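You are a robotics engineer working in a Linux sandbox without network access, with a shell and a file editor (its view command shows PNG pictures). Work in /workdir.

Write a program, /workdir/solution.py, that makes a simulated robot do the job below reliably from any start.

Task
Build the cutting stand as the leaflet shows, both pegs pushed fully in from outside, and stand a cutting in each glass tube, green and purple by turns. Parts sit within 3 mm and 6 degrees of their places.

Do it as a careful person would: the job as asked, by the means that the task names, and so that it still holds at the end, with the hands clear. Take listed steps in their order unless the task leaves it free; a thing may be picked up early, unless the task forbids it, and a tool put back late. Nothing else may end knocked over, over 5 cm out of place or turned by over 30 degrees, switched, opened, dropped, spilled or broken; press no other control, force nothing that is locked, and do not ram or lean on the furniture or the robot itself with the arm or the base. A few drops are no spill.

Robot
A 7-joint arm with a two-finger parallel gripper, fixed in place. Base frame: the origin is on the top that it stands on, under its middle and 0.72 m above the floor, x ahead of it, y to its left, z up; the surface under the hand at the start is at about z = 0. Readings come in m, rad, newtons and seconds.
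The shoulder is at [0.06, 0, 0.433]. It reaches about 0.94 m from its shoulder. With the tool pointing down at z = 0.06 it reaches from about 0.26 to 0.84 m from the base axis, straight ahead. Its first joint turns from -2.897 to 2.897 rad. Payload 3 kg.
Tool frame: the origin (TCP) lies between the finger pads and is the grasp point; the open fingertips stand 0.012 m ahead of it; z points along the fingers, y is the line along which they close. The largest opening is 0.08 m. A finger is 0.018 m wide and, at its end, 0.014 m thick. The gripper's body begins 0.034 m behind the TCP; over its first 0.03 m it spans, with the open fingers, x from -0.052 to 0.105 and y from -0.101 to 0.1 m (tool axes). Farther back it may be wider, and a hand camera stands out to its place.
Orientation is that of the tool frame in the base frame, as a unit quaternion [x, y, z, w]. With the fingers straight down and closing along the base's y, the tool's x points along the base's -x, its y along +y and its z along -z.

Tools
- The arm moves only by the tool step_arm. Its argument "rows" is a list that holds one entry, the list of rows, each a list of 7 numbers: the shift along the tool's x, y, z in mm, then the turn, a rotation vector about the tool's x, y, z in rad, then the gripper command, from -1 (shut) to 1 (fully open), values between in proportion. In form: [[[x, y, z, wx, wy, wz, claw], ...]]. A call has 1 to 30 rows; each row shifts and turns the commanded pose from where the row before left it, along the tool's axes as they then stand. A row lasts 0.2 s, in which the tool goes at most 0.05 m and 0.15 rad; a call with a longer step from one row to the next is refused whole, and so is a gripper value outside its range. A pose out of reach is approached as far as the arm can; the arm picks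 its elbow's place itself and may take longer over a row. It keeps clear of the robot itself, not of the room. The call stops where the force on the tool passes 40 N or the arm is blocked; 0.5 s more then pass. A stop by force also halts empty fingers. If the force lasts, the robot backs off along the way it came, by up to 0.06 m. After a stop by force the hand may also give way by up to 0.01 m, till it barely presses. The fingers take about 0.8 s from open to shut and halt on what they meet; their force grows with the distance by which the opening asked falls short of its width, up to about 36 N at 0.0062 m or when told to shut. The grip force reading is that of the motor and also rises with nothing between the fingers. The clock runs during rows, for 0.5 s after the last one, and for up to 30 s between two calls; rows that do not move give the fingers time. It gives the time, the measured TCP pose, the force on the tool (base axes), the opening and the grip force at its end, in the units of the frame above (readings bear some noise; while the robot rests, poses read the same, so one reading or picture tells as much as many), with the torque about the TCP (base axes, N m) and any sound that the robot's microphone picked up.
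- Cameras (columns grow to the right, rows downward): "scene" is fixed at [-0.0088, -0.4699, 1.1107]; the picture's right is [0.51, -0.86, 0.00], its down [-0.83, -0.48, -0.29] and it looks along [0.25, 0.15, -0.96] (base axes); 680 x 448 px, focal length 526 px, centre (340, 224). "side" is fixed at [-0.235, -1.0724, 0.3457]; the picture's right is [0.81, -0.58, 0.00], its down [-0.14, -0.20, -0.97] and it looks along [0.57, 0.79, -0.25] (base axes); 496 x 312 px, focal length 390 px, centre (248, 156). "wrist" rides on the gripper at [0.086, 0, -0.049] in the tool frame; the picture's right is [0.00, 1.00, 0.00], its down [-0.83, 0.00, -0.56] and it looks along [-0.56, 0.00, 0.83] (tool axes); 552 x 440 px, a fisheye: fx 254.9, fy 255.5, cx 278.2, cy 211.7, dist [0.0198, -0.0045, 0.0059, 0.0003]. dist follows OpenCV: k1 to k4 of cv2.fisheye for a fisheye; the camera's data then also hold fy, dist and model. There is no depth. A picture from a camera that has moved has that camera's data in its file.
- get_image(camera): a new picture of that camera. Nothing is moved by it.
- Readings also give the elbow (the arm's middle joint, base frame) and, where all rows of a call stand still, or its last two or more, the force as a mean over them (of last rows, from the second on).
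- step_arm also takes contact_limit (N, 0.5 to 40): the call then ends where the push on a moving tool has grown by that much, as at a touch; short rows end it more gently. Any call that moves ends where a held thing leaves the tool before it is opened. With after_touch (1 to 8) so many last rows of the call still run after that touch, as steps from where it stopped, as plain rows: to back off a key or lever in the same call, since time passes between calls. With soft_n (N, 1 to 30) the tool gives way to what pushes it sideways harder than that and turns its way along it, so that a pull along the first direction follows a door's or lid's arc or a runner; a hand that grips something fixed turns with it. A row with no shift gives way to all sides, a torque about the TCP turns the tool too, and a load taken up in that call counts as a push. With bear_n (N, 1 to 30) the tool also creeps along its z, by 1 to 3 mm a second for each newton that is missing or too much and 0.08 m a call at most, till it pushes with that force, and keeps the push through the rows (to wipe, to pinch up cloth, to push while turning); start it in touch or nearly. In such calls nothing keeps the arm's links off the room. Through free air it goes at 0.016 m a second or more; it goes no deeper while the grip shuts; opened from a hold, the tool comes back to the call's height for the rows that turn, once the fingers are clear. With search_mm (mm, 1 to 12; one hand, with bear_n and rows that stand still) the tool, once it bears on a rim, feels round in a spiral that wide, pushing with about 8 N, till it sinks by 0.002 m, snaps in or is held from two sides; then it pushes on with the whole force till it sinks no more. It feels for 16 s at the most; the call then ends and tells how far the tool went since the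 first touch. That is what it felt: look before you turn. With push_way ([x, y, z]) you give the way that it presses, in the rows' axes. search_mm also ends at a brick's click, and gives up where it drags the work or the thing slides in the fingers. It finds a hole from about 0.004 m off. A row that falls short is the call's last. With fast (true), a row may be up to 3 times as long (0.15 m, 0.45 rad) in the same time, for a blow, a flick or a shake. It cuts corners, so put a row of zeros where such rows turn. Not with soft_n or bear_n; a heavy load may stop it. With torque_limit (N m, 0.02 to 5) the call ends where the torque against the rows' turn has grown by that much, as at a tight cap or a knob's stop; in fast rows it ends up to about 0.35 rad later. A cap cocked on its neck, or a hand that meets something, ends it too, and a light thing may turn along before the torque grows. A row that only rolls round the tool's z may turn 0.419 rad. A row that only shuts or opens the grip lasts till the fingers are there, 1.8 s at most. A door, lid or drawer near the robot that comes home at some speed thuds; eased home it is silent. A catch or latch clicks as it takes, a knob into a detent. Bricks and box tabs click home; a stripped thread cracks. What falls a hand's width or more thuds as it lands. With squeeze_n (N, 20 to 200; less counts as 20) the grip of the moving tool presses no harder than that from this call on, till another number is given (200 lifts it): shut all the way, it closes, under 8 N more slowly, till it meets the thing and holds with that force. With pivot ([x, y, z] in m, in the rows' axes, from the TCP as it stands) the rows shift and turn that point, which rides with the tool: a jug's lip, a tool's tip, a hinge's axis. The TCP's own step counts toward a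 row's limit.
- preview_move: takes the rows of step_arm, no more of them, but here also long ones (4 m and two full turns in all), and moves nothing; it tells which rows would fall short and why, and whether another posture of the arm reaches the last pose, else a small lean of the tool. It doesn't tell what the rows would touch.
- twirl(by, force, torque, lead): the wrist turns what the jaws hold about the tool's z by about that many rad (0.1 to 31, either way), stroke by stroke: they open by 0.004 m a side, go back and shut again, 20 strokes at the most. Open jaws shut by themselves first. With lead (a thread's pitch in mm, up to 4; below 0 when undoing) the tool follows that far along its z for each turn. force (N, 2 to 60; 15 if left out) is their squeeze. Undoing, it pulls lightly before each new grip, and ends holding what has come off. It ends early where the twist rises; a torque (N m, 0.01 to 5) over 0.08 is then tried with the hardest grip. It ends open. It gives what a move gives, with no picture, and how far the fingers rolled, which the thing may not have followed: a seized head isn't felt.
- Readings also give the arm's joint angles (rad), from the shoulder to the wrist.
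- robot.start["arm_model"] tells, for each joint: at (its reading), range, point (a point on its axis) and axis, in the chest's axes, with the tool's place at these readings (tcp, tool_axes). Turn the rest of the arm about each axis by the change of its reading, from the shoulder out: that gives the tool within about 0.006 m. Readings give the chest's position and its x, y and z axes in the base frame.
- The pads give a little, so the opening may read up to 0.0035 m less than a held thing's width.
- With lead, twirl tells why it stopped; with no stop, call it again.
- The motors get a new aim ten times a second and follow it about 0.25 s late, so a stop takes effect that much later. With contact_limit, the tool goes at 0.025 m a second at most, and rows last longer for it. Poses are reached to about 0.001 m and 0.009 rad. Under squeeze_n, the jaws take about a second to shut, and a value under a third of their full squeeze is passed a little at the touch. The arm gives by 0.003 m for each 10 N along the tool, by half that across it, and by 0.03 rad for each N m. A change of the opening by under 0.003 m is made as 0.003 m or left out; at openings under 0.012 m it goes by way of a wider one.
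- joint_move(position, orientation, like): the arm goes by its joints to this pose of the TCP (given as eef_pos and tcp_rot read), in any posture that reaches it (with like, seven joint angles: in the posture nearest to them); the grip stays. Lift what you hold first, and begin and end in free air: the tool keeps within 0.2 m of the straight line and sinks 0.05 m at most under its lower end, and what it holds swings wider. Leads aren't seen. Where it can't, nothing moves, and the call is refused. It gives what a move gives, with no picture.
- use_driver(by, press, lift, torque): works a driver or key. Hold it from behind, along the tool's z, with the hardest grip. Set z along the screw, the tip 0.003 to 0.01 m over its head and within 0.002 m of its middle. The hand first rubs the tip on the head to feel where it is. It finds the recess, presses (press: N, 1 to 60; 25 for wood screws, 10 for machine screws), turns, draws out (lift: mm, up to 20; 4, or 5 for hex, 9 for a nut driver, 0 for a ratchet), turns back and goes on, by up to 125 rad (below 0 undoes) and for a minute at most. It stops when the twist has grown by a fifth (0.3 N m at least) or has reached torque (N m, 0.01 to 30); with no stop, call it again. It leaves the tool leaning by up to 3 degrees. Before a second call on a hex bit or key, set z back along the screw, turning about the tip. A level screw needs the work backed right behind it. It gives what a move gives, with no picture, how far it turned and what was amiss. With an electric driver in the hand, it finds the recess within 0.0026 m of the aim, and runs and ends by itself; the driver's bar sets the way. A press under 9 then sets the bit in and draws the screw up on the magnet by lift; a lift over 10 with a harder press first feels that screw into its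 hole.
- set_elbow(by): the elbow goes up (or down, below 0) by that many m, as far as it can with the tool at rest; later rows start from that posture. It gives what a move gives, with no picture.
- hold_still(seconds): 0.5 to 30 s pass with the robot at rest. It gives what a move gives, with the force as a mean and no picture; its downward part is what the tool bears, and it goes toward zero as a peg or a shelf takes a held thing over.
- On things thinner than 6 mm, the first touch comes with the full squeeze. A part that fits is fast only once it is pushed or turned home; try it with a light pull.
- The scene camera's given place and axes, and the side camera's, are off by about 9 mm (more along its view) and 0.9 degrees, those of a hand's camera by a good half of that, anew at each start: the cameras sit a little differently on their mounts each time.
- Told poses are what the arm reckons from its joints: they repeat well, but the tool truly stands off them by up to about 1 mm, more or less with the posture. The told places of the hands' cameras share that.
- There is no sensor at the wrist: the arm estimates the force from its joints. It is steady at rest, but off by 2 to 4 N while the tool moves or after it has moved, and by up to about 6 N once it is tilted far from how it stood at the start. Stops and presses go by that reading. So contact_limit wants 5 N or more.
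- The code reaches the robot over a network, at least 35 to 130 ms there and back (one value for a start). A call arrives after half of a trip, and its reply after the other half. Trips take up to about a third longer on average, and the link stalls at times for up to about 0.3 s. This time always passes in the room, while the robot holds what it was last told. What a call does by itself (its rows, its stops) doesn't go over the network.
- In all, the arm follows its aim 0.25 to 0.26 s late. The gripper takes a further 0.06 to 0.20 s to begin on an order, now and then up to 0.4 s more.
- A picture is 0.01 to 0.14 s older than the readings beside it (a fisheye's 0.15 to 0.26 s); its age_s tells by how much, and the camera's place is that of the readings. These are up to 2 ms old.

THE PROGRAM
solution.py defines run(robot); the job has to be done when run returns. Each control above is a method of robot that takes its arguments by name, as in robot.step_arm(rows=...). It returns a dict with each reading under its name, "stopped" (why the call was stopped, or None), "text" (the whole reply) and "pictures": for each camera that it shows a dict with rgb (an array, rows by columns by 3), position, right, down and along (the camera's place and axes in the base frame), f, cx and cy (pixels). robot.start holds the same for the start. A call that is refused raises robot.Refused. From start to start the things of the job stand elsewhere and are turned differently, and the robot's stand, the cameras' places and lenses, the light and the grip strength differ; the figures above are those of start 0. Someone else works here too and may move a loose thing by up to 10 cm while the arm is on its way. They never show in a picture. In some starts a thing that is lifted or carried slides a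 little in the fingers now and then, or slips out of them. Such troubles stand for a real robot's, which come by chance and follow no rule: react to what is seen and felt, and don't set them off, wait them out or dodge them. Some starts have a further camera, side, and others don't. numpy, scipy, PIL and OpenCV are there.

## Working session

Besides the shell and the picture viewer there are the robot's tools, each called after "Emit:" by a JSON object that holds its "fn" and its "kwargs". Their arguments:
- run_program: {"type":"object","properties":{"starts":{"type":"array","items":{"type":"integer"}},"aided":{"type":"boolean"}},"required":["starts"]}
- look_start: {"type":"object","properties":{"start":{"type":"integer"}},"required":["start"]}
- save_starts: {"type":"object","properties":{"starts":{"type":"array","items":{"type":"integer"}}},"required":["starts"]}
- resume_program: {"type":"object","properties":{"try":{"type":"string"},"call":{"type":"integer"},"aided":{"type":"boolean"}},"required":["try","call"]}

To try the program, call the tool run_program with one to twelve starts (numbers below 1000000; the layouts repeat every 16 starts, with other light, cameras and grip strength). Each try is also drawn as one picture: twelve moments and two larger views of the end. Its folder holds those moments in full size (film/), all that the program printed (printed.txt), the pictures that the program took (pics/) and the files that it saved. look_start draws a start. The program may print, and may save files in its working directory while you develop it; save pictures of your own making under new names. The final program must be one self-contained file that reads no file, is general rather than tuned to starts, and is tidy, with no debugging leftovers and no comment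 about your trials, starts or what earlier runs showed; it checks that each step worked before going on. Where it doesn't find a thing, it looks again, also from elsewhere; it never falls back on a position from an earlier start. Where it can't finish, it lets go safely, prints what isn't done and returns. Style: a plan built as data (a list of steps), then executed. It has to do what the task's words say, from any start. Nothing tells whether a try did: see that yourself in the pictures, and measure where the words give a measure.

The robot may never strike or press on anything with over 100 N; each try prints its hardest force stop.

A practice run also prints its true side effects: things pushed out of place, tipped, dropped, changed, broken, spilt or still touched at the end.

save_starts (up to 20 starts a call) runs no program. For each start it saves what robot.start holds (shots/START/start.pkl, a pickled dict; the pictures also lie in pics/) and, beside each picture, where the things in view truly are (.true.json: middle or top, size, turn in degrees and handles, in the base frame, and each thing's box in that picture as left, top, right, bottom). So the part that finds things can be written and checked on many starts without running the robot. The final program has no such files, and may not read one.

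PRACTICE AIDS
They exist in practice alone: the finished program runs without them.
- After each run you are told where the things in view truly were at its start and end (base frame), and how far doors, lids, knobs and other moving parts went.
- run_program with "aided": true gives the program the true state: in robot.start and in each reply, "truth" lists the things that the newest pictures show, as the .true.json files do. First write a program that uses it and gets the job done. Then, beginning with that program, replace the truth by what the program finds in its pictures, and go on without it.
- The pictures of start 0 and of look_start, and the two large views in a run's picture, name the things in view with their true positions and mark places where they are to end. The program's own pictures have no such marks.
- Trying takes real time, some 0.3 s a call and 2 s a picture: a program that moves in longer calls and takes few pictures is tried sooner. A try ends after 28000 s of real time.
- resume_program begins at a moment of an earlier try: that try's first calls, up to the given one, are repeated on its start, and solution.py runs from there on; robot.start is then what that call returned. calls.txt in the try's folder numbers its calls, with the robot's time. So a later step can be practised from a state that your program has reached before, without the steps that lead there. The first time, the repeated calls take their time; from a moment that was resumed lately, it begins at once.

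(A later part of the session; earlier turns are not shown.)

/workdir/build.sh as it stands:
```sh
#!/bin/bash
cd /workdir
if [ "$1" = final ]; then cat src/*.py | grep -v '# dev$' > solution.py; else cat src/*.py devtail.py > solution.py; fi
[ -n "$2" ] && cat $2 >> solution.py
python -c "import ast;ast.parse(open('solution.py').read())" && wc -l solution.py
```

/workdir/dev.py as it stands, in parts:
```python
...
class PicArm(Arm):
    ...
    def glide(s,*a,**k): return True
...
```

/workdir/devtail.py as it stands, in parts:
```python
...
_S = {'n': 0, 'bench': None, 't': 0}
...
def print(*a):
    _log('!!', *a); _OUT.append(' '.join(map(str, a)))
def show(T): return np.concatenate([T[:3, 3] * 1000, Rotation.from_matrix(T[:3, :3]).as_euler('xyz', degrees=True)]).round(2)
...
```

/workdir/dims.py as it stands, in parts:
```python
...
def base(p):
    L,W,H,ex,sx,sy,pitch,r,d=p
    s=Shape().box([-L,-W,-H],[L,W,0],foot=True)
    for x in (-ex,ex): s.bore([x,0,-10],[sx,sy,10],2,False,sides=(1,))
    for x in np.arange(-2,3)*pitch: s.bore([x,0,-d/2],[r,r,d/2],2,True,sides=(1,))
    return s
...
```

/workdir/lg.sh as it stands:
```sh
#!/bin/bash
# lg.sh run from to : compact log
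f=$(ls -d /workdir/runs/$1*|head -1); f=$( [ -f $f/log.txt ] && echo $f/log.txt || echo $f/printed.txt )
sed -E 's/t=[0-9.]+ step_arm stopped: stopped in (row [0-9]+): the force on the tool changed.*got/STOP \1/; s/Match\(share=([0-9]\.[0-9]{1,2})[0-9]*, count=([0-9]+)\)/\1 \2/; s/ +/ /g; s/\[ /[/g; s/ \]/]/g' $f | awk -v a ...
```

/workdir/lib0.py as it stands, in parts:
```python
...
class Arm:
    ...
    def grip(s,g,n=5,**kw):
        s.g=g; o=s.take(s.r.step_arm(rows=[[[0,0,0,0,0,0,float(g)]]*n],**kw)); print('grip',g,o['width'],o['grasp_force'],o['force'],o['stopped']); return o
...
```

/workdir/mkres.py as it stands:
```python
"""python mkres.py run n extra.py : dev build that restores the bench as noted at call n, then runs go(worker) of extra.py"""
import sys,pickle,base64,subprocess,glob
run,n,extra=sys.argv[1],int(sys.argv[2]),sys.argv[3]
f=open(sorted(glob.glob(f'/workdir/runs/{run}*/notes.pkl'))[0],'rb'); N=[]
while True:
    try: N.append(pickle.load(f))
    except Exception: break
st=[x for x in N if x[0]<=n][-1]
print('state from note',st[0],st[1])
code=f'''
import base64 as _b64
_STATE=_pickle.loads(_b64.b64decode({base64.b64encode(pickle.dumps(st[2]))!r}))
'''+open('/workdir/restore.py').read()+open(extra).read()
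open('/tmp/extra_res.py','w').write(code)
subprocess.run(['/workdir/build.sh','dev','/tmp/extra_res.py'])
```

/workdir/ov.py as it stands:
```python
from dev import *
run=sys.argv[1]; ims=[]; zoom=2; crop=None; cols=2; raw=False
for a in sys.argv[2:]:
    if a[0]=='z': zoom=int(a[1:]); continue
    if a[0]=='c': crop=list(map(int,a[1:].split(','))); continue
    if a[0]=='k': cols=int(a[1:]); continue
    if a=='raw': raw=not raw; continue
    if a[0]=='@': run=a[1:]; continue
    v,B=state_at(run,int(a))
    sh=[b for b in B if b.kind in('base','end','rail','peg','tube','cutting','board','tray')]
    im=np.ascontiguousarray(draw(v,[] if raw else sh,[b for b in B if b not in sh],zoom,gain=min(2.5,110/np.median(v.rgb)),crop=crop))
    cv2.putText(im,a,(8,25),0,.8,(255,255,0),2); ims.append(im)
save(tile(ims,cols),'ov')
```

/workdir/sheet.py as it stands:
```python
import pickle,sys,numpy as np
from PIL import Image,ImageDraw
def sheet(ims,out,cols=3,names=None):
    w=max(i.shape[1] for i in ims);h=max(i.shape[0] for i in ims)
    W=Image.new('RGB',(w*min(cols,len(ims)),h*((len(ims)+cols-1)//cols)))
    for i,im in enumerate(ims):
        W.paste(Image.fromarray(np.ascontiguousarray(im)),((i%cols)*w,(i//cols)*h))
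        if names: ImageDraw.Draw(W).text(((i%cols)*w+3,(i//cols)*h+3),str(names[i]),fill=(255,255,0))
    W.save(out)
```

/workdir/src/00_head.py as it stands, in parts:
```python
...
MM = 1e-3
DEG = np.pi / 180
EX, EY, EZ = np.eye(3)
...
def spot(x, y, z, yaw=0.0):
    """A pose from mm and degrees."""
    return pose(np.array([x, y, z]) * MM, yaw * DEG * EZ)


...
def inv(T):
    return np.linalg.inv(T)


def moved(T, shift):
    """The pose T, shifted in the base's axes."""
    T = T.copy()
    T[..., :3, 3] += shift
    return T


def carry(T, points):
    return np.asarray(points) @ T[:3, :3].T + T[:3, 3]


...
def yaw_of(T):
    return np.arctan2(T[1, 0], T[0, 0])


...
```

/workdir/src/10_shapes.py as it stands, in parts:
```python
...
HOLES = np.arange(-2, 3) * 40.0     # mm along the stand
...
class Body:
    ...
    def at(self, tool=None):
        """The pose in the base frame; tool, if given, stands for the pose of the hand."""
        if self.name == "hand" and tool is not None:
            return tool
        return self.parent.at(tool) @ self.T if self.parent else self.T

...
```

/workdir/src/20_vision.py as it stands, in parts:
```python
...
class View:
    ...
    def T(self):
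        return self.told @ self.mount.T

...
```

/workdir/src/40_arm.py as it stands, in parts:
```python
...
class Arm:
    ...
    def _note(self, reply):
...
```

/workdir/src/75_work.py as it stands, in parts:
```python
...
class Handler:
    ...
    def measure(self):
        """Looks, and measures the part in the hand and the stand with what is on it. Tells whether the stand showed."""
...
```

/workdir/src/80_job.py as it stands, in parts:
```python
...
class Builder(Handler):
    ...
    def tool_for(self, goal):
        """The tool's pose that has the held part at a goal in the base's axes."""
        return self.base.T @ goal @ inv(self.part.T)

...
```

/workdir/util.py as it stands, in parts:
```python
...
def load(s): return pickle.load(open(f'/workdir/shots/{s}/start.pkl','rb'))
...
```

Emit:
{"fn": "resume_program", "kwargs": {"try": "018_start8", "call": 819}}

```text
start 8: the program ran to its end; ended at 1150 s after 13 calls; force stops 2, the hardest at 40 N; side effects: cs tube2 is still touched; picture: runs/019_start8/film.png
truly, at the start (base frame, m): cutting stand base middle [0.22, -0.108, 0.011], turned -103.0 degrees; stand end middle [0.352, 0.122, 0.067], turned -86.0 degrees; cross peg middle [0.156, 0.11, 0.015], turned 123.0 degrees; stand end middle [0.272, 0.117, 0.067], turned -86.0 degrees; cross peg middle [0.201, 0.113, 0.015], turned 123.0 degrees; lower rail middle [0.262, 0.206, 0.02], turned 4.0 degrees; top rail middle [0.256, 0.293, 0.02], turned 4.0 degrees; glass tube middle [0.215, -0.34, 0.066], turned -90.0 degrees; mint cutting middle [0.315, -0.283, 0.01], turned -68.0 degrees; glass tube middle [0.215, -0.39, 0.066], turned -90.0 degrees; inch plant cutting middle [0.332, -0.49, 0.086], turned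 -90.0 degrees; glass tube middle [0.215, -0.44, 0.066], turned -90.0 degrees; mint cutting middle [0.448, -0.414, 0.014], turned 142.0 degrees; glass tube middle [0.215, -0.49, 0.066], turned -90.0 degrees; inch plant cutting middle [0.363, -0.581, 0.013], turned 107.0 degrees; glass tube middle [0.215, -0.54, 0.066], turned -90.0 degrees
truly, at the end (base frame, m): cutting stand base middle [0.216, -0.143, 0.011], turned -102.0 degrees; stand end middle [0.241, -0.027, 0.063], turned -102.0 degrees; cross peg middle [0.417, -0.024, 0.007], turned -44.0 degrees; stand end middle [-0.031, -0.461, 0.006], turned -94.0 degrees; cross peg middle [0.109, -0.366, 0.007], turned -27.0 degrees; lower rail middle [0.214, -0.17, 0.027], turned -102.0 degrees; top rail middle [0.335, 0.376, 0.013], turned 155.0 degrees; glass tube middle [0.215, -0.34, 0.066], turned -90.0 degrees; mint cutting middle [0.315, -0.283, 0.01], turned -68.0 degrees; glass tube middle [0.215, -0.39, 0.066], turned -90.0 degrees; inch plant cutting middle [0.332, -0.49, 0.086], turned -90.0 degrees; glass tube middle [0.205, -0.213, 0.079], turned 77.0 degrees; mint cutting middle [0.448, -0.414, 0.014], turned 142.0 degrees; glass tube middle [0.215, -0.49, 0.066], turned -90.0 degrees; inch plant cutting middle [0.363, -0.581, 0.013], turned 107.0 degrees; glass tube middle [0.215, -0.54, 0.066], turned -90.0 degrees
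start tip in base [79.81 -0.19 51.03] stand [ 221.38 -135.14   22.35    0.05    0.1  -101.22] held [-0.25  0.1  -0.14  0.11  0.14 -0.14]
1112.5 stopped in row 3: it sank and bears again, or is held from two sides; the commanded pose is now the measured one | time_s: 1112.5 / eef_pos: [0.2038, -0.2165, 0.1241] / tcp_rot: [-0.636, 0.772, 0.004, 0.009] / force: [2.2, 0.6, 0.3] / mean force: [1.16, 1.05, 3.94] / ft_torque: [-0.02, 0.52, 0.14] / width: 0.0239 / grasp_force: 22.9 / joint angles: [-2.159, -1.311, 1.963, 2.937, 1.908, 1.258, -3.339] / elbow: [0.2972, 0.2189, 0.4842] / joints allow a turn about
0 tip in base [81.13 -0.78  0.18] stand [ 221.38 -135.14   22.35    0.05    0.1  -101.22] held [-0.58  0.07 -0.26  0.03  0.27 -0.14]
1130.8 None | time_s: 1130.8 / eef_pos: [0.2042, -0.2161, 0.1227] / tcp_rot: [-0.63, 0.776, 0.008, 0.007] / force: [-2.1, 2.2, 12.6] / mean force: [1.88, 0.41, 8.42] / ft_torque: [0.0, 0.25, 0.15] / width: 0.0239 / grasp_force: 22.8 / joint angles: [-2.169, -1.295, 1.967, 2.93, 1.895, 1.239, -3.323] / elbow: [0.299, 0.2161, 0.4888] / joints allow a turn about th
1 tip in base [80.63 -1.11 -1.29] stand [ 221.38 -135.14   22.35    0.05    0.1  -101.22] held [-0.69  0.24 -0.19  0.11  0.31 -0.14]
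1148.9 None | time_s: 1148.9 / eef_pos: [0.205, -0.2168, 0.121] / tcp_rot: [-0.624, 0.781, 0.009, 0.01] / force: [-1.8, 2.8, 7.7] / mean force: [1.24, 0.57, 8.39] / ft_torque: [0.3, 0.22, 0.15] / width: 0.0239 / grasp_force: 22.9 / joint angles: [-2.187, -1.279, 1.967, 2.923, 1.888, 1.227, -3.316] / elbow: [0.3018, 0.2098, 0.4941] / joints allow a turn about the
2 tip in base [80.54 -0.24 -3.22] stand [ 221.38 -135.14   22.35    0.05    0.1  -101.22] held [-0.46  0.42  0.05  0.2   0.23 -0.14]
0 messages; last:  real 115
```

```bash
cd /workdir && ./lg.sh 018_start9 254 272 | cut -c1-110; cat > x3.py <<'E'
def go(w):
    arm=w.arm; r=arm.robot
    def state(tag):
        ok=w.measure()
        _bi.print(' ',tag,ok,'tip',carry(inv(w.base.T)@w.part.at(),np.zeros(3))/MM,'stand',show(w.base.T)[[0,1,5]],'held',show(w.part.T@w.grip.T)[[0,2,4]])
    state('start')
    G=inv(w.base.T)@w.part.at(); G=spot(0,0,0,np.round(yaw_of(G)/DEG)); G[:2,3]=[-HOLES[0]*MM,0]
    for dx,dy in ((1.5,0),(0,1.5),(-2.5,0),(0,-2.5),(2,2),(-1,-1)):
        _bi.print('offset',dx,dy)
        w.glide([w.tool_for(moved(G,np.array([dx,dy,75])*MM))])
        for k in range(3):
            t=_S['t']
            out=r.step_arm(rows=[[[0,0,0,0,0,0,-1]]*2],bear_n=8,search_mm=4,push_way=(arm.T[:3,:3].T@-EZ).tolist())
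            arm._note(out); arm.aim=arm.T
            _bi.print(' ',round(out['time_s']-t,1),'s',str(out['stopped'])[:90].replace('the commanded',''))
            state(k)
            if (inv(w.base.T)@w.part.at())[2,3]<0.002: break
        z=(inv(w.base.T)@w.part.at())[2,3]
        w.glide([moved(arm.T,(0.08-z)*EZ)])
        state('out')
E
python mkres.py 018_start9 268 x3.py
```

```text
[254] stand 0.87 176 False [338.05 371.24 22.83 0.02 0.03 105.98] lean -0.0
[254] sight peg 0.76 19 [-0.57 0.05 -0.01 0.21 -0.26 -0.15]
[254] peg out 0.5726084055928532
[254] === step tube 1 in the stand t 387.4 cpu 58
[254] take tube True 0.0 [0. 0. 102. -180. 0. -135.]
[257] recognise tube 0.90 26 [-0.41 -0.01 0.48 -0.04 0.17 0.]
[259] width 0.0248 squeeze 23.3 off [-0.19 -0.08 -0.4 -0.12 0.01 -0.2]
[265] held 0.81 42 [-0.02 0.2 0.12 0.1 0.31 0.2]
[265] stand 0.87 227 False [338.72 371.58 22.03 -0.3 0.02 106.01] lean -0.0
[266] gate 71.0 tip 0 [0. 0. 0.]
[267] land [-0.81 0.1]
[268] held 0.8 42 [-0.11 0.15 0.1 0.07 0.29 0.2]
[268] stand 0.82 232 False [338.64 371.65 21.83 -0.24 0.02 106.05] lean -0.0
[268] before [-0.44 -0.05 0.1]
[270] held 0.78 32 [-0.13 0.14 0.14 0.05 0.29 0.2]
[270] stand 0.79 237 False [338.08 371.52 22.26 -0.12 -0.01 106.06] lean -0.0
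[270] inside [-0.34 -0.15 -8.41]
[270] gate 29.000000000000004 tip 0 [0. 0. 0.]
[271] land [0.05 -0.1]
[272] held 0.79 26 [-0.1 0.18 0.1 0.08 0.27 0.2]
[272] stand 0.78 235 False [337.94 371.41 22.53 0.03 0. 106.07] lean -0.0
[272] before [0.1 -0.16 -0.32]
2585 solution.py
state from note 268   before
```

Emit:
{"fn": "resume_program", "kwargs": {"try": "018_start9", "call": 268}}

```text
start 9: the program ran to its end; ended at 567 s after 46 calls; force stops 0; side effects: cs tube2 is still touched; picture: runs/020_start9/film.png
truly, at the start (base frame, m): cutting stand base middle [0.339, 0.368, 0.011], turned 106.0 degrees; stand end middle [0.2, 0.138, 0.067], turned 94.0 degrees; cross peg middle [0.396, 0.149, 0.015], turned -57.0 degrees; stand end middle [0.279, 0.143, 0.067], turned 94.0 degrees; cross peg middle [0.351, 0.147, 0.015], turned -57.0 degrees; lower rail middle [0.29, 0.054, 0.02], turned -176.0 degrees; top rail middle [0.296, -0.033, 0.02], turned -176.0 degrees; glass tube middle [0.335, 0.59, 0.066], turned 90.0 degrees; mint cutting middle [0.22, 0.553, 0.011], turned 76.0 degrees; glass tube middle [0.335, 0.64, 0.066], turned 90.0 degrees; inch plant cutting middle [0.221, 0.738, 0.086], turned 91.0 degrees; glass tube middle [0.335, 0.69, 0.066], turned 90.0 degrees; mint cutting middle [0.132, 0.661, 0.013], turned 131.0 degrees; glass tube middle [0.335, 0.74, 0.066], turned 90.0 degrees; inch plant cutting middle [0.267, 0.789, 0.039], turned -163.0 degrees; glass tube middle [0.335, 0.79, 0.066], turned 90.0 degrees
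truly, at the end (base frame, m): cutting stand base middle [0.338, 0.371, 0.011], turned 106.0 degrees; stand end middle [0.37, 0.257, 0.063], turned 106.0 degrees; cross peg middle [0.304, 0.486, 0.106], turned 99.0 degrees; stand end middle [0.305, 0.484, 0.063], turned 106.0 degrees; cross peg middle [0.371, 0.255, 0.106], turned -73.0 degrees; lower rail middle [0.338, 0.37, 0.051], turned -74.0 degrees; top rail middle [0.338, 0.37, 0.093], turned -74.0 degrees; glass tube middle [0.335, 0.59, 0.066], turned 90.0 degrees; mint cutting middle [0.22, 0.553, 0.011], turned 76.0 degrees; glass tube middle [0.335, 0.64, 0.066], turned 90.0 degrees; inch plant cutting middle [0.221, 0.738, 0.086], turned 91.0 degrees; glass tube middle [0.314, 0.446, 0.159], turned 40.0 degrees; mint cutting middle [0.132, 0.661, 0.013], turned 131.0 degrees; glass tube middle [0.335, 0.74, 0.066], turned 90.0 degrees; inch plant cutting middle [0.267, 0.789, 0.039], turned -163.0 degrees; glass tube middle [0.335, 0.79, 0.066], turned 90.0 degrees
  start True tip [79.46  0.01 78.78] stand [338.55 371.77 106.02] held [-0.11  0.13  0.29]
offset 1.5 0
  15.6 s None
  0 True tip [80.31 -2.38 -5.05] stand [338.04 371.54 106.03] held [-0.37 -0.08  0.38]
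  out True tip [80.13 -1.94 79.37] stand [338.66 371.51 106.07] held [0.11 0.33 0.21]
offset 0 1.5
  7.1 s stopped in row 2: it sank and bears again, or is held from two sides;  pose i
  0 True tip [82.2  -1.46 25.61] stand [338.44 370.79 106.15] held [0.2  0.38 0.12]
  9.1 s stopped in row 2: it sank and bears again, or is held from two sides;  pose i
  1 True tip [79.89  0.57 -4.79] stand [337.88 371.47 106.02] held [-0.67 -1.39  3.46]
  out True tip [80.32  0.73 80.65] stand [338.76 370.92 106.13] held [-0.55 -1.47  3.44]
offset -2.5 0
  22.7 s None
  0 True tip [79.05 -0.09 -5.35] stand [337.78 370.75 106.05] held [-0.85 -1.64  3.53]
  out True tip [79.19 -0.85 79.37] stand [337.18 369.94 105.92] held [-0.9  -1.65  3.51]
offset 0 -2.5
  14.5 s None
  0 True tip [79.91  0.54 -4.85] stand [338.22 369.26 106.14] held [-0.86 -1.61  3.54]
  out True tip [78.28 -0.02 79.83] stand [337.63 370.13 106.15] held [-0.79 -1.73  3.49]
offset 2 2
  11.6 s None
  0 True tip [79.55  0.4  -5.41] stand [337.59 369.38 105.99] held [-0.84 -1.55  3.53]
  out True tip [78.13  0.55 80.54] stand [338.18 370.43 106.04] held [-0.83 -1.78  3.46]
offset -1 -1
  7.6 s stopped in row 2: it sank and bears again, or is held from two sides;  pose i
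  0 True tip [78.68  1.12 26.48] stand [338.54 370.16 106.13] held [-1.   -1.71  3.61]
  19.7 s None
  1 True tip [79.16  0.35 -8.32] stand [338.32 370.33 105.97] held [-0.4  -1.25  3.35]
  out True tip [79.18  1.76 76.63] stand [337.39 369.68 106.12] held [-0.44 -1.4   3.4 ]
0 messages; last:  real 276
```

```bash
cd /workdir && ./lg.sh 018_start8 88 135 | cut -c1-110 | grep -v land; echo ...; ./lg.sh 018_start8 545 583 | cut -c1-110| grep -v -E 'land|candidate'
```

```text
[88] stand 0.87 238 False [220.39 -108.33 21.77 0.06 -0.02 -103.06] lean 0.0
[88] sight end 0.85 64 [0.09 0.21 0.05 -0.13 -0.13 0.4]
[88] === step end in the base t 160.7 cpu 37
[88] take end True 1.3 [0. 0. 86. 180. 30. -90.]
[92] recognise end 0.84 67 [-0.43 0.46 0.24 -0.23 0.16 -0.19]
[94] width 0.012 squeeze 28.6 off [0.01 0.66 -0.21 0.01 -0.04 0.22]
[100] held 0.49 58 [-0.33 0.23 0.16 0.09 0.12 -0.01]
[100] stand 0.89 157 False [220.74 -108.2 21.82 0.09 0.07 -103.18] lean 0.0
[101] gate 18.0 tip 0 [0. 0. 0.]
[104] held 0.57 58 [-0.08 0.23 0.64 0.07 0.1 0.08]
[104] stand 0.89 142 False [220.59 -108.47 21.99 0.11 0.08 -103.18] lean 0.0
[104] before [-0.18 0.16 -0.34]
 [105] STOP row 1 touch F=[3.5, 1.8, 2.4]
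[107] held 0.55 58 [-0.04 0.23 0.47 0.09 0.08 0.01]
[107] stand 0.91 140 False [220.55 -108.37 22.27 0.11 0.04 -103.18] lean -0.0
[107] inside [-0.2 -0.1 1.03]
[107] gate 18.0 tip 0 [0. 0. 0.]
[109] held 0.55 58 [0.01 0.24 0.59 0.09 0.08 0.03]
[109] stand 0.89 140 False [220.86 -108.32 22.19 0.1 0.03 -103.17] lean -0.0
[109] before [-0.13 -0.13 -0.03]
 [110] STOP row 2: the force on the tool passed its limit at 40 N (the readings are from after the stop); the 
[112] held 0.59 58 [-0.1 0.22 0.57 0.08 0.09 0.05]
[112] stand 0.89 139 False [221.02 -108.47 22.3 0.18 0.02 -103.11] lean 0.0
[112] inside [-0.26 -1. 1.]
[112] gate 18.0 tip 0 [-0.27 0.24 0.]
[119] held 0.51 58 [-0.23 0.24 0.27 0.09 0.11 0.02]
[119] stand 0.89 141 False [221.11 -108.61 21.99 0.12 0.03 -102.94] lean 0.0
[119] before [-0.18 -0.2 0.85]
 [120] STOP row 2 touch F=[2.8, 1.9, -1.7]
[122] held 0.58 58 [-0.13 0.16 0.59 0.09 0.12 -0.05]
[122] stand 0.9 138 False [221.25 -108.64 22.03 0.12 0.02 -102.94] lean 0.0
[122] inside [-0.47 -0.6 0.86]
[122] gate 18.0 tip 0 [0.04 -0.51 0.]
[125] held 0.54 58 [-0.11 0.23 0.17 0.1 0.09 -0.01]
[125] stand 0.9 139 False [221.07 -108.57 22.22 0.13 0.04 -102.92] lean 0.0
[125] before [-0.23 0.19 0.56]
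 [126] STOP row 2: the force on the tool passed its limit at 40 N (the readings are from after the stop); the 
[128] held 0.59 58 [-0.06 0.23 0.65 0.11 0.09 -0.04]
[128] stand 0.89 138 False [221.37 -108.56 22.1 0.09 0. -102.93] lean -0.0
[128] inside [-0.45 -0.66 0.88]
[128] gate 18.0 tip 0 [0.38 0.49 0.]
[132] held 0.5 58 [-0.34 0.18 0.29 0.08 0.14 -0.04]
[132] stand 0.9 140 False [221.71 -108.6 22.04 0.11 0.04 -102.72] lean 0.0
[132] before [-0.32 -0.6 0.46]
...
[545] held 0.45 58 [-0.04 0.12 0.44 0.11 0.08 -0.24]
[545] stand 0.89 137 False [226.49 -110.07 22.03 0.15 0.05 -100.44] lean 0.0
[545] inside [1.36 0.11 1.12]
!! end in the base: the end doesn't go in
[545] === step end in the base t 635.3 cpu 76
[550] held 0.51 58 [-0.13 0.01 0.41 -0.01 0.08 0.06]
 [551] STOP row 6 touch F=[3.1, 1.9, 0.1]
[560] search end True [-24.18 -438.05 17.93 0.03 0.23 -179.89]
[560] take end True 0.6 [0. 0. 86. 180. -15. -90.]
[563] recognise end 0.71 48 [-0.1 0.6 -0.3 0.33 0.14 -0.65]
[565] width 0.012 squeeze 29.9 off [-0.46 -0.26 -0.19 0.13 -0.18 -0.06]
[571] held 0.87 67 [-0.35 0.23 -0.42 0.05 0.45 0.03]
[571] stand 0.88 188 False [225.52 -109.54 22.13 -0.1 0.06 -100.87] lean 0.0
[572] gate 18.000000000000004 tip 0 [0. 0. 0.]
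[575] held 0.88 64 [-0.43 0.19 -0.4 0.01 0.48 0.13]
[575] stand 0.94 173 False [225.64 -109.35 22.32 -0.17 0.04 -100.87] lean 0.0
[575] before [0.24 -0.18 0.25]
[577] held 0.88 63 [-0.46 0.17 -0.39 -0.01 0.49 0.1]
[577] stand 0.93 173 False [225.62 -109.1 22.32 -0.23 0.07 -100.89] lean 0.0
[577] inside [0.28 -0.08 -5.]
 [578] STOP row 4 touch F=[-0.9, 0.9, -0.1]
[580] held 0.89 62 [-0.51 0.18 -0.39 -0.04 0.5 0.1]
[580] stand 0.94 161 False [225.47 -109.52 22.27 -0.25 0.06 -100.89] lean 0.0
[580] home [0.61 0.27 -0.2]
[583] stand 0.9 238 False [225.37 -109.26 22.14 -0.09 0.11 -100.81] lean -0.0
[583] sight end 0.86 48 [0.09 -0.04 -0.02 0.04 0.15 0.01]
[583] === step room round the tray t 702.9 cpu 84
```

```bash
cd /workdir && ./lg.sh 018_start9 379 443 | cut -c1-120 | grep -v -E 'land|stand 0'; echo; ./lg.sh 018_start9 559 633 | cut -c1-120 | grep -v -E 'land|stand 0'
```

```text
[379] sight tube 0.80 11 [-0.02 0.09 -0.01 -0.11 -0.03 0.]
[379] === step green cutting in tube 1 t 590.3 cpu 81
[379] take green cutting True 2.2 [-3.48 -3.79 112.04 -180. 60. -132.6]
[385] recognise green cutting Match(share=np.float64(1.0), count=33) [-0.01 2.06 -0.96 0.78 -0.46 5.36]
[385] take green cutting True 2.3 [-4.19 -2.99 112.04 -180. 60. -144.49]
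[390] recognise green cutting Match(share=np.float64(0.78125), count=32) [-0.36 0.22 0.42 0.32 0.76 -7.62]
[392] width 0.0032 squeeze 23.0 off [0.48 0.19 0.21 -0.08 0.06 0.]
[399] held 0.95 62 [-0.42 1.52 0.49 13.74 -0.41 7.69]
[400] gate 91.28539075504762 tip 0 [0. 0. 0.]
[403] held 0.95 55 [-0.55 1.43 0.79 13.08 -0.07 7.33]
[403] before [-0.48 0.06 0.09]
[406] held 0.91 56 [-0.46 1.42 1.11 13.42 -0.86 7.63]
[406] inside [0.57 1.05 -19.76]
[413] sight green cutting Match(share=np.float64(0.10869565217391304), count=46) [-1.25 0.29 55.55 -2.51 3.81 23.54]
[417] sight green cutting Match(share=np.float64(0.056179775280898875), count=89) [4.07 0.28 55.06 -3.31 1.81 22.36]
[420] sight green cutting Match(share=np.float64(0.03676470588235294), count=136) [2.27 -0.06 55.65 -2.24 2.38 25.59]
!! green cutting in tube 1: the green cutting doesn't show on the stand
[420] === step purple cutting in tube 2 t 663.3 cpu 88
[433] search green cutting True [77.72 565.37 2.69 -60.72 -80.73 -169.84]
[433] take purple cutting True 2.6 [-4.43 -2.62 112.04 -180. 60. -149.38]
[439] recognise purple cutting Match(share=np.float64(1.0), count=32) [-0.71 5.23 -1.57 0.79 -0.14 3.2]
[439] take purple cutting True 2.7 [-4.6 -2.29 112.04 -180. 60. -153.53]
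[443] recognise purple cutting Match(share=np.float64(0.78125), count=32) [-1.3 -4.63 3.1 -0.29 0.72 -1.32]
!! purple cutting in tube 2: the purple cutting has moved
[443] === step green cutting in tube 3 t 701.2 cpu 94
[443] take green cutting True 3.5 [10.61 -0.78 115.22 180. 60. -4.18]

[559] sight green cutting Match(share=np.float64(0.922077922077922), count=77) [-5.57 7.16 0.37 5.14 -1.85 7.56]
[559] === step green cutting in tube 1 t 902.1 cpu 116
[559] take green cutting False 6.2 [9.7 -6.08 115.86 13.94 79.07 161.12]
[567] recognise green cutting Match(share=np.float64(1.0), count=46) [-0.32 -0.18 -0.39 0.57 0.64 -12.12]
[567] take green cutting False 5.6 [9.37 -3.4 115.57 16.99 81.48 176.43]
[572] recognise green cutting Match(share=np.float64(0.9777777777777777), count=45) [0.16 -0.09 0.08 -0.02 -0.48 -1.69]
[574] width 0.0032 squeeze 22.9 off [-0.2 -0.81 -0.35 -0.09 -0.16 -0.53]
[581] held 0.97 33 [-2.05 0.57 2.79 3.18 0.14 2.14]
[596] search green cutting True [612.19 384.29 -6.17 -49.22 -70.44 90.54]
[596] take green cutting True 2.0 [4.86 -1.69 112.04 180. 60. -19.21]
[602] recognise green cutting Match(share=np.float64(0.9782608695652174), count=46) [9.56 1.93 -1.86 5.78 -3.58 -39.45]
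[602] take green cutting True 2.5 [4.8 1.85 112.04 180. 60. 21.11]
[606] recognise green cutting Match(share=np.float64(1.0), count=46) [0.54 0.89 0.3 0.46 -0.28 0.1]
[608] width 0.0032 squeeze 23.2 off [-0.21 -0.17 0.09 -0.01 0.14 -0.04]
[615] held 0.94 63 [-3.04 0.46 -0.23 3.44 0.74 2.33]
[616] gate 91.94386453100012 tip 0 [0. 0. 0.]
[619] held 0.95 64 [-2.81 0.53 -0.67 4.22 -0.02 2.78]
[619] before [-0.57 -0.27 0.3]
[622] held 0.92 63 [-4.65 0.32 -1.31 2.45 0.42 1.8]
[622] inside [-0.34 -0.43 -17.84]
[629] sight green cutting Match(share=np.float64(0.9565217391304348), count=46) [-5.36 4.82 23.09 5.88 0. 6.2]
[633] sight green cutting Match(share=np.float64(0.7349397590361446), count=83) [-6.95 6.81 6.64 3.85 -3.02 33.88]
[633] === step purple cutting in tube 2 t 1034.5 cpu 131
[633] take purple cutting True 8.5 [-5.14 0.82 90.72 180. -45. -9.08]
```

```bash
cd /workdir && grep -h -i sound runs/018_*/log.txt | cut -c1-200 | head -20; ./lg.sh 018_start12 516 820 | grep -E 'take|width|STOP|!!|search|step' | cut -c1-120; echo;  ./lg.sh 018_start9 443 670 | grep -E 'take|width|STOP|!!|search|step' | cut -c1-120
```

```text
[516] === step green cutting in tube 1 t 790.1 cpu 163
[516] take green cutting True 4.9 [-6.82 1.78 101.68 -180. 75. 165.42]
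[523] take green cutting True 5.5 [-10.64 0.18 93.22 -180. 60. 179.05]
[530] take green cutting True 5.6 [-9.24 2.41 102.35 -180. 75. 165.41]
[536] take green cutting True 4.6 [-6.36 3.04 101.68 -180. 75. 154.42]
!! green cutting in tube 1: the green cutting has moved
[541] === step purple cutting in tube 2 t 828.1 cpu 168
[541] take purple cutting True 5.3 [10.19 -3.07 115.22 -180. 60. -16.77]
[548] take purple cutting True 4.8 [10.3 -2.68 115.22 180. 60. -14.58]
[554] width 0.0028 squeeze 20.9 off [-0.16 -0.08 0.07 0.07 0.14 -0.05]
[582] === step green cutting in tube 3 t 888.7 cpu 173
[582] take green cutting True 5.7 [-3.54 1.96 110.87 -180. -75. -28.93]
[588] take green cutting True 5.4 [-2.62 3.09 110.87 180. -75. -49.76]
[594] width 0.0034 squeeze 21.0 off [0.42 -0.16 0.11 -0.19 -0.04 -0.]
 [606] STOP row 3 touch F=[-2.5, 2.3, -1.7]
 [610] STOP row 1 touch F=[-2.1, 2.8, -2.0]
!! green cutting in tube 3: the cutting doesn't go down its tube
[610] === step purple cutting in tube 4 t 932.4 cpu 177
[631] search green cutting True [456.63 244.89 3.07 66.92 77.78 91.13]
[631] take purple cutting True 8.8 [7.07 -6.42 83.65 -0. -75. -42.25]
[637] take purple cutting True 9.5 [7.86 -5.42 83.65 0. -75. -34.59]
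[642] width 0.003 squeeze 20.8 off [0.08 -0.12 -0. -0.12 0.09 0.17]
[666] === step green cutting in tube 5 t 1023.3 cpu 184
[666] take green cutting True 2.8 [-7.99 1.58 113.77 -180. 60. 168.84]
[673] take green cutting True 2.8 [-10.46 1.97 115.22 -180. 60. 169.36]
[678] width 0.0036 squeeze 16.5 off [0.19 0.13 0.41 0.04 -0.1 0.1]
[703] === step green cutting in tube 1 t 1087.9 cpu 192
[703] take green cutting True 3.6 [-10.47 1.91 115.22 -180. 60. 169.66]
[710] take green cutting True 4.0 [-10.48 1.83 115.22 180. 60. 170.09]
[715] width 0.0026 squeeze 21.0 off [0.18 0.23 -0.2 0.07 -0.05 0.08]
[739] === step green cutting in tube 3 t 1149.1 cpu 199
[751] search green cutting True [106.38 594.47 3.22 -64.64 -70.54 -43.65]
[751] take green cutting False 4.4 [7.08 -4.83 112.36 125.8 60.68 -75.26]
[757] take green cutting False 4.3 [7.64 -4.34 109.44 -105.11 -60.9 83.95]
[762] width 0.0028 squeeze 21.2 off [0.14 0.16 0.04 -0.19 -0.25 0.2]
 [766] STOP the held thing left the tool; the commanded pose is now the measured one F=[1.4, -3.4, -3.1]
!! green cutting in tube 3: the arm met something on its way
[767] === step green cutting in tube 3 t 1214.1 cpu 206
!! green cutting in tube 3: the green cutting slipped out of the fingers
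[767] === step green cutting in tube 3 t 1214.1 cpu 206
[779] search green cutting True [566.49 543.56 2.63 -78.34 61.13 168.66]
[779] take green cutting True 3.5 [-7.18 -3.84 113.77 -180. 60. -151.9]
[785] take green cutting True 3.5 [-7.37 -3.45 113.77 -180. 60. -154.92]
[790] width 0.0032 squeeze 21.3 off [-0.9 -0.06 0.09 -0.04 -0.16 0.07]
[815] === step peg fully in its end t 1298.4 cpu 216
[819] === step peg fully in its end t 1304.5 cpu 217

!! purple cutting in tube 2: the purple cutting has moved
[443] === step green cutting in tube 3 t 701.2 cpu 94
[443] take green cutting True 3.5 [10.61 -0.78 115.22 180. 60. -4.18]
[450] take green cutting True 3.2 [10.35 -2.48 115.22 -180. 60. -13.48]
[455] width 0.0028 squeeze 22.9 off [0.25 -0.31 0.2 0.15 -0.1 -0.01]
[478] === step purple cutting in tube 4 t 762.1 cpu 101
[478] take purple cutting True 4.9 [-5.2 -0.03 102.72 180. -45. 0.31]
[484] take purple cutting True 4.8 [-4.48 2.52 112.04 -180. 60. 150.62]
[491] width 0.0036 squeeze 22.0 off [-0.37 -0.47 -0.11 0.06 -0.08 -0.35]
[523] === step green cutting in tube 5 t 838.6 cpu 110
[523] take green cutting True 4.0 [-8.95 3.34 112.35 -180. 75. 159.5]
[530] take green cutting True 3.7 [-8.98 3.24 112.35 -180. 75. 160.15]
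[535] width 0.0024 squeeze 23.4 off [0.01 0.09 0.03 0.07 -0.21 -0.17]
[559] === step green cutting in tube 1 t 902.1 cpu 116
[559] take green cutting False 6.2 [9.7 -6.08 115.86 13.94 79.07 161.12]
[567] take green cutting False 5.6 [9.37 -3.4 115.57 16.99 81.48 176.43]
[574] width 0.0032 squeeze 22.9 off [-0.2 -0.81 -0.35 -0.09 -0.16 -0.53]
[596] search green cutting True [612.19 384.29 -6.17 -49.22 -70.44 90.54]
[596] take green cutting True 2.0 [4.86 -1.69 112.04 180. 60. -19.21]
[602] take green cutting True 2.5 [4.8 1.85 112.04 180. 60. 21.11]
[608] width 0.0032 squeeze 23.2 off [-0.21 -0.17 0.09 -0.01 0.14 -0.04]
[633] === step purple cutting in tube 2 t 1034.5 cpu 131
[633] take purple cutting True 8.5 [-5.14 0.82 90.72 180. -45. -9.08]
[639] take purple cutting True 8.1 [-5.11 0.99 90.72 180. -45. -10.97]
[645] width 0.0036 squeeze 22.7 off [0.29 -0.17 0.03 0. 0.09 0.17]
[669] === step peg fully in its end t 1085.2 cpu 136
```

```bash
cd /workdir && python ov.py 018_start9 z1 k3 399 406 413 @018_start8 104 571 94
```

```text
(no output)
```

View /workdir/v/ov.png

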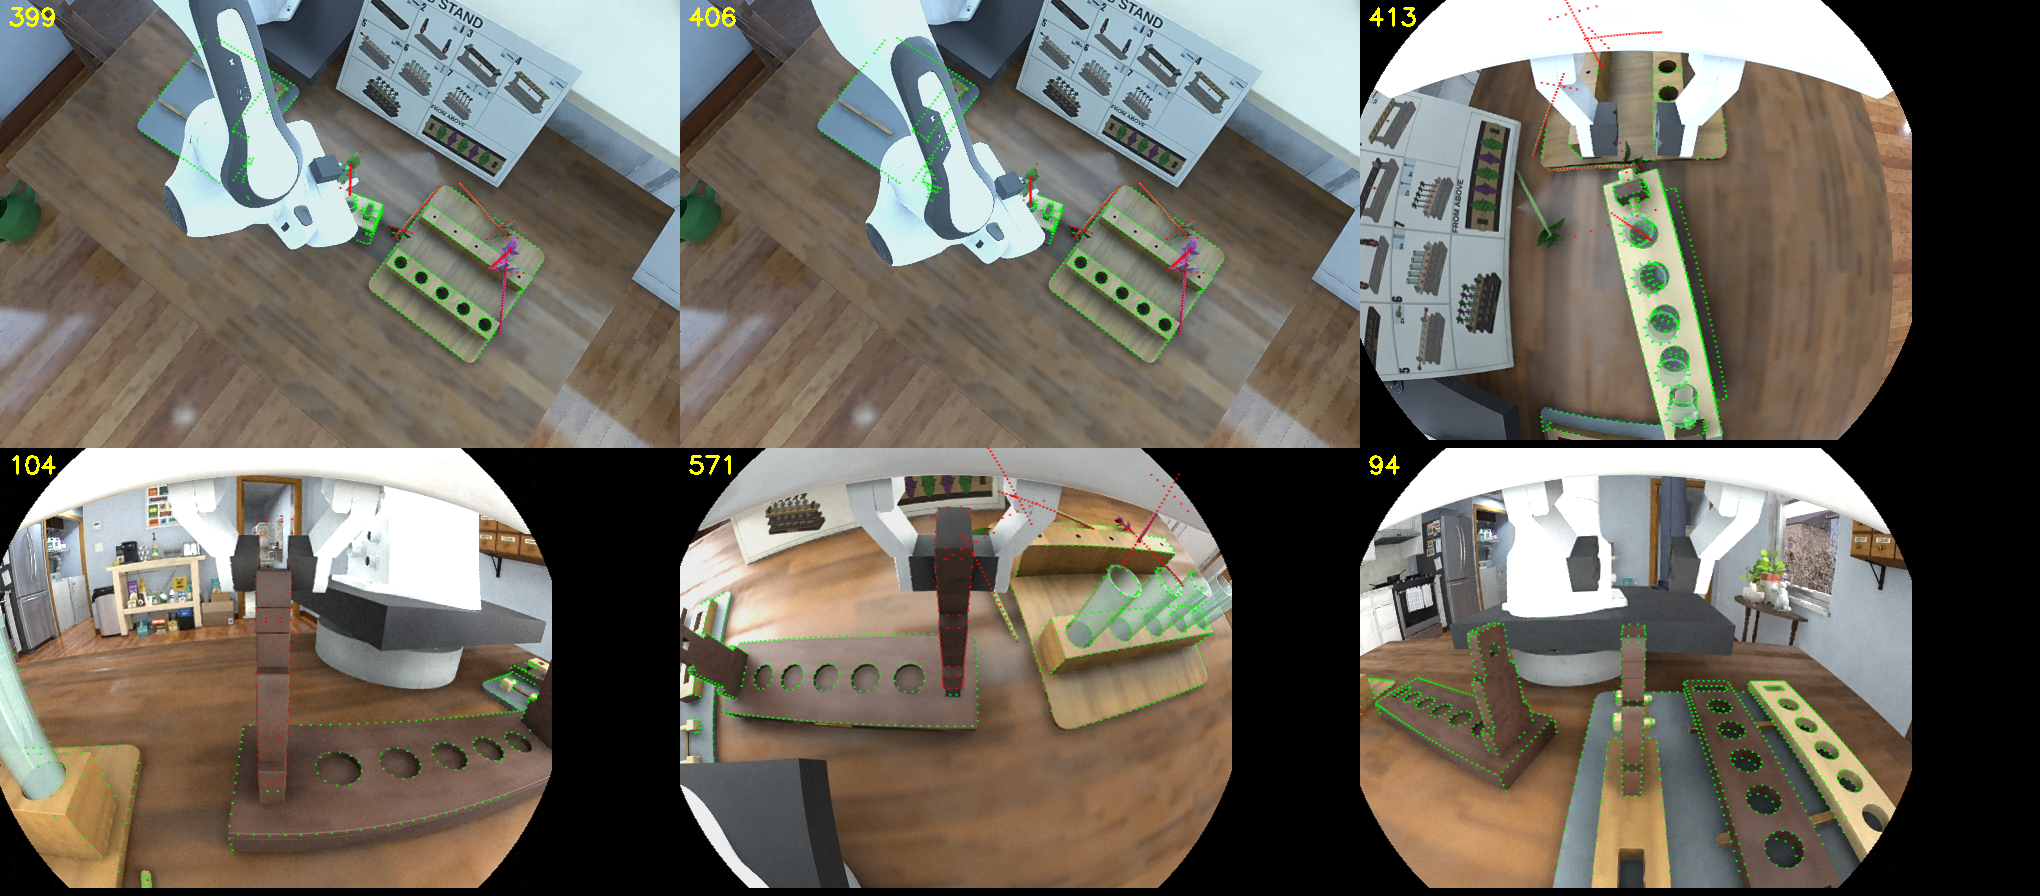

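```bash
cd /workdir && python ov.py 018_start8 c220,40,330,380 z2 k5 100 raw 100 104 107 545; ./lg.sh 018_start8 92 101 | cut -c1-100; python - <<'E'
from dev import *
R=load('018_start8') if 'load' in dir() else None
print([n for n in dir() if not n.startswith('_')][-60:])
E
```

```text
[92] recognise end 0.84 67 [-0.43 0.46 0.24 -0.23 0.16 -0.19]
[94] width 0.012 squeeze 28.6 off [0.01 0.66 -0.21 0.01 -0.04 0.22]
[100] held 0.49 58 [-0.33 0.23 0.16 0.09 0.12 -0.01]
[100] stand 0.89 157 False [220.74 -108.2 21.82 0.09 0.07 -103.18] lean 0.0
[101] gate 18.0 tip 0 [0. 0. 0.]
['np', 'orth', 'peg_shape', 'pickle', 'pinched', 'placed', 'pooled', 'poor_sight', 'pose', 'posed', 'postures', 'pushes', 'rail_shape', 'records', 'run', 'run_data', 'sample', 'save', 'scan', 'scant_grips', 'seat_of', 'sheet', 'sheet_shape', 'shifted', 'show', 'skewed_grips', 'snug', 'spare_reach', 'spot', 'spread', 'state_at', 'stem_grips', 'stem_points', 'stem_shows', 'stem_through', 'stem_tools', 'steps', 'strain', 'surveyed', 'sweep', 'sys', 'table_shape', 'thinned', 'tile', 'time', 'tint', 'tinted', 'toolof', 'track', 'tray_shape', 'true_bodies', 'tube_shape', 'turned', 'twirls', 'twist', 'unit', 'view_at', 'work_through', 'wrap', 'yaw_of']
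```

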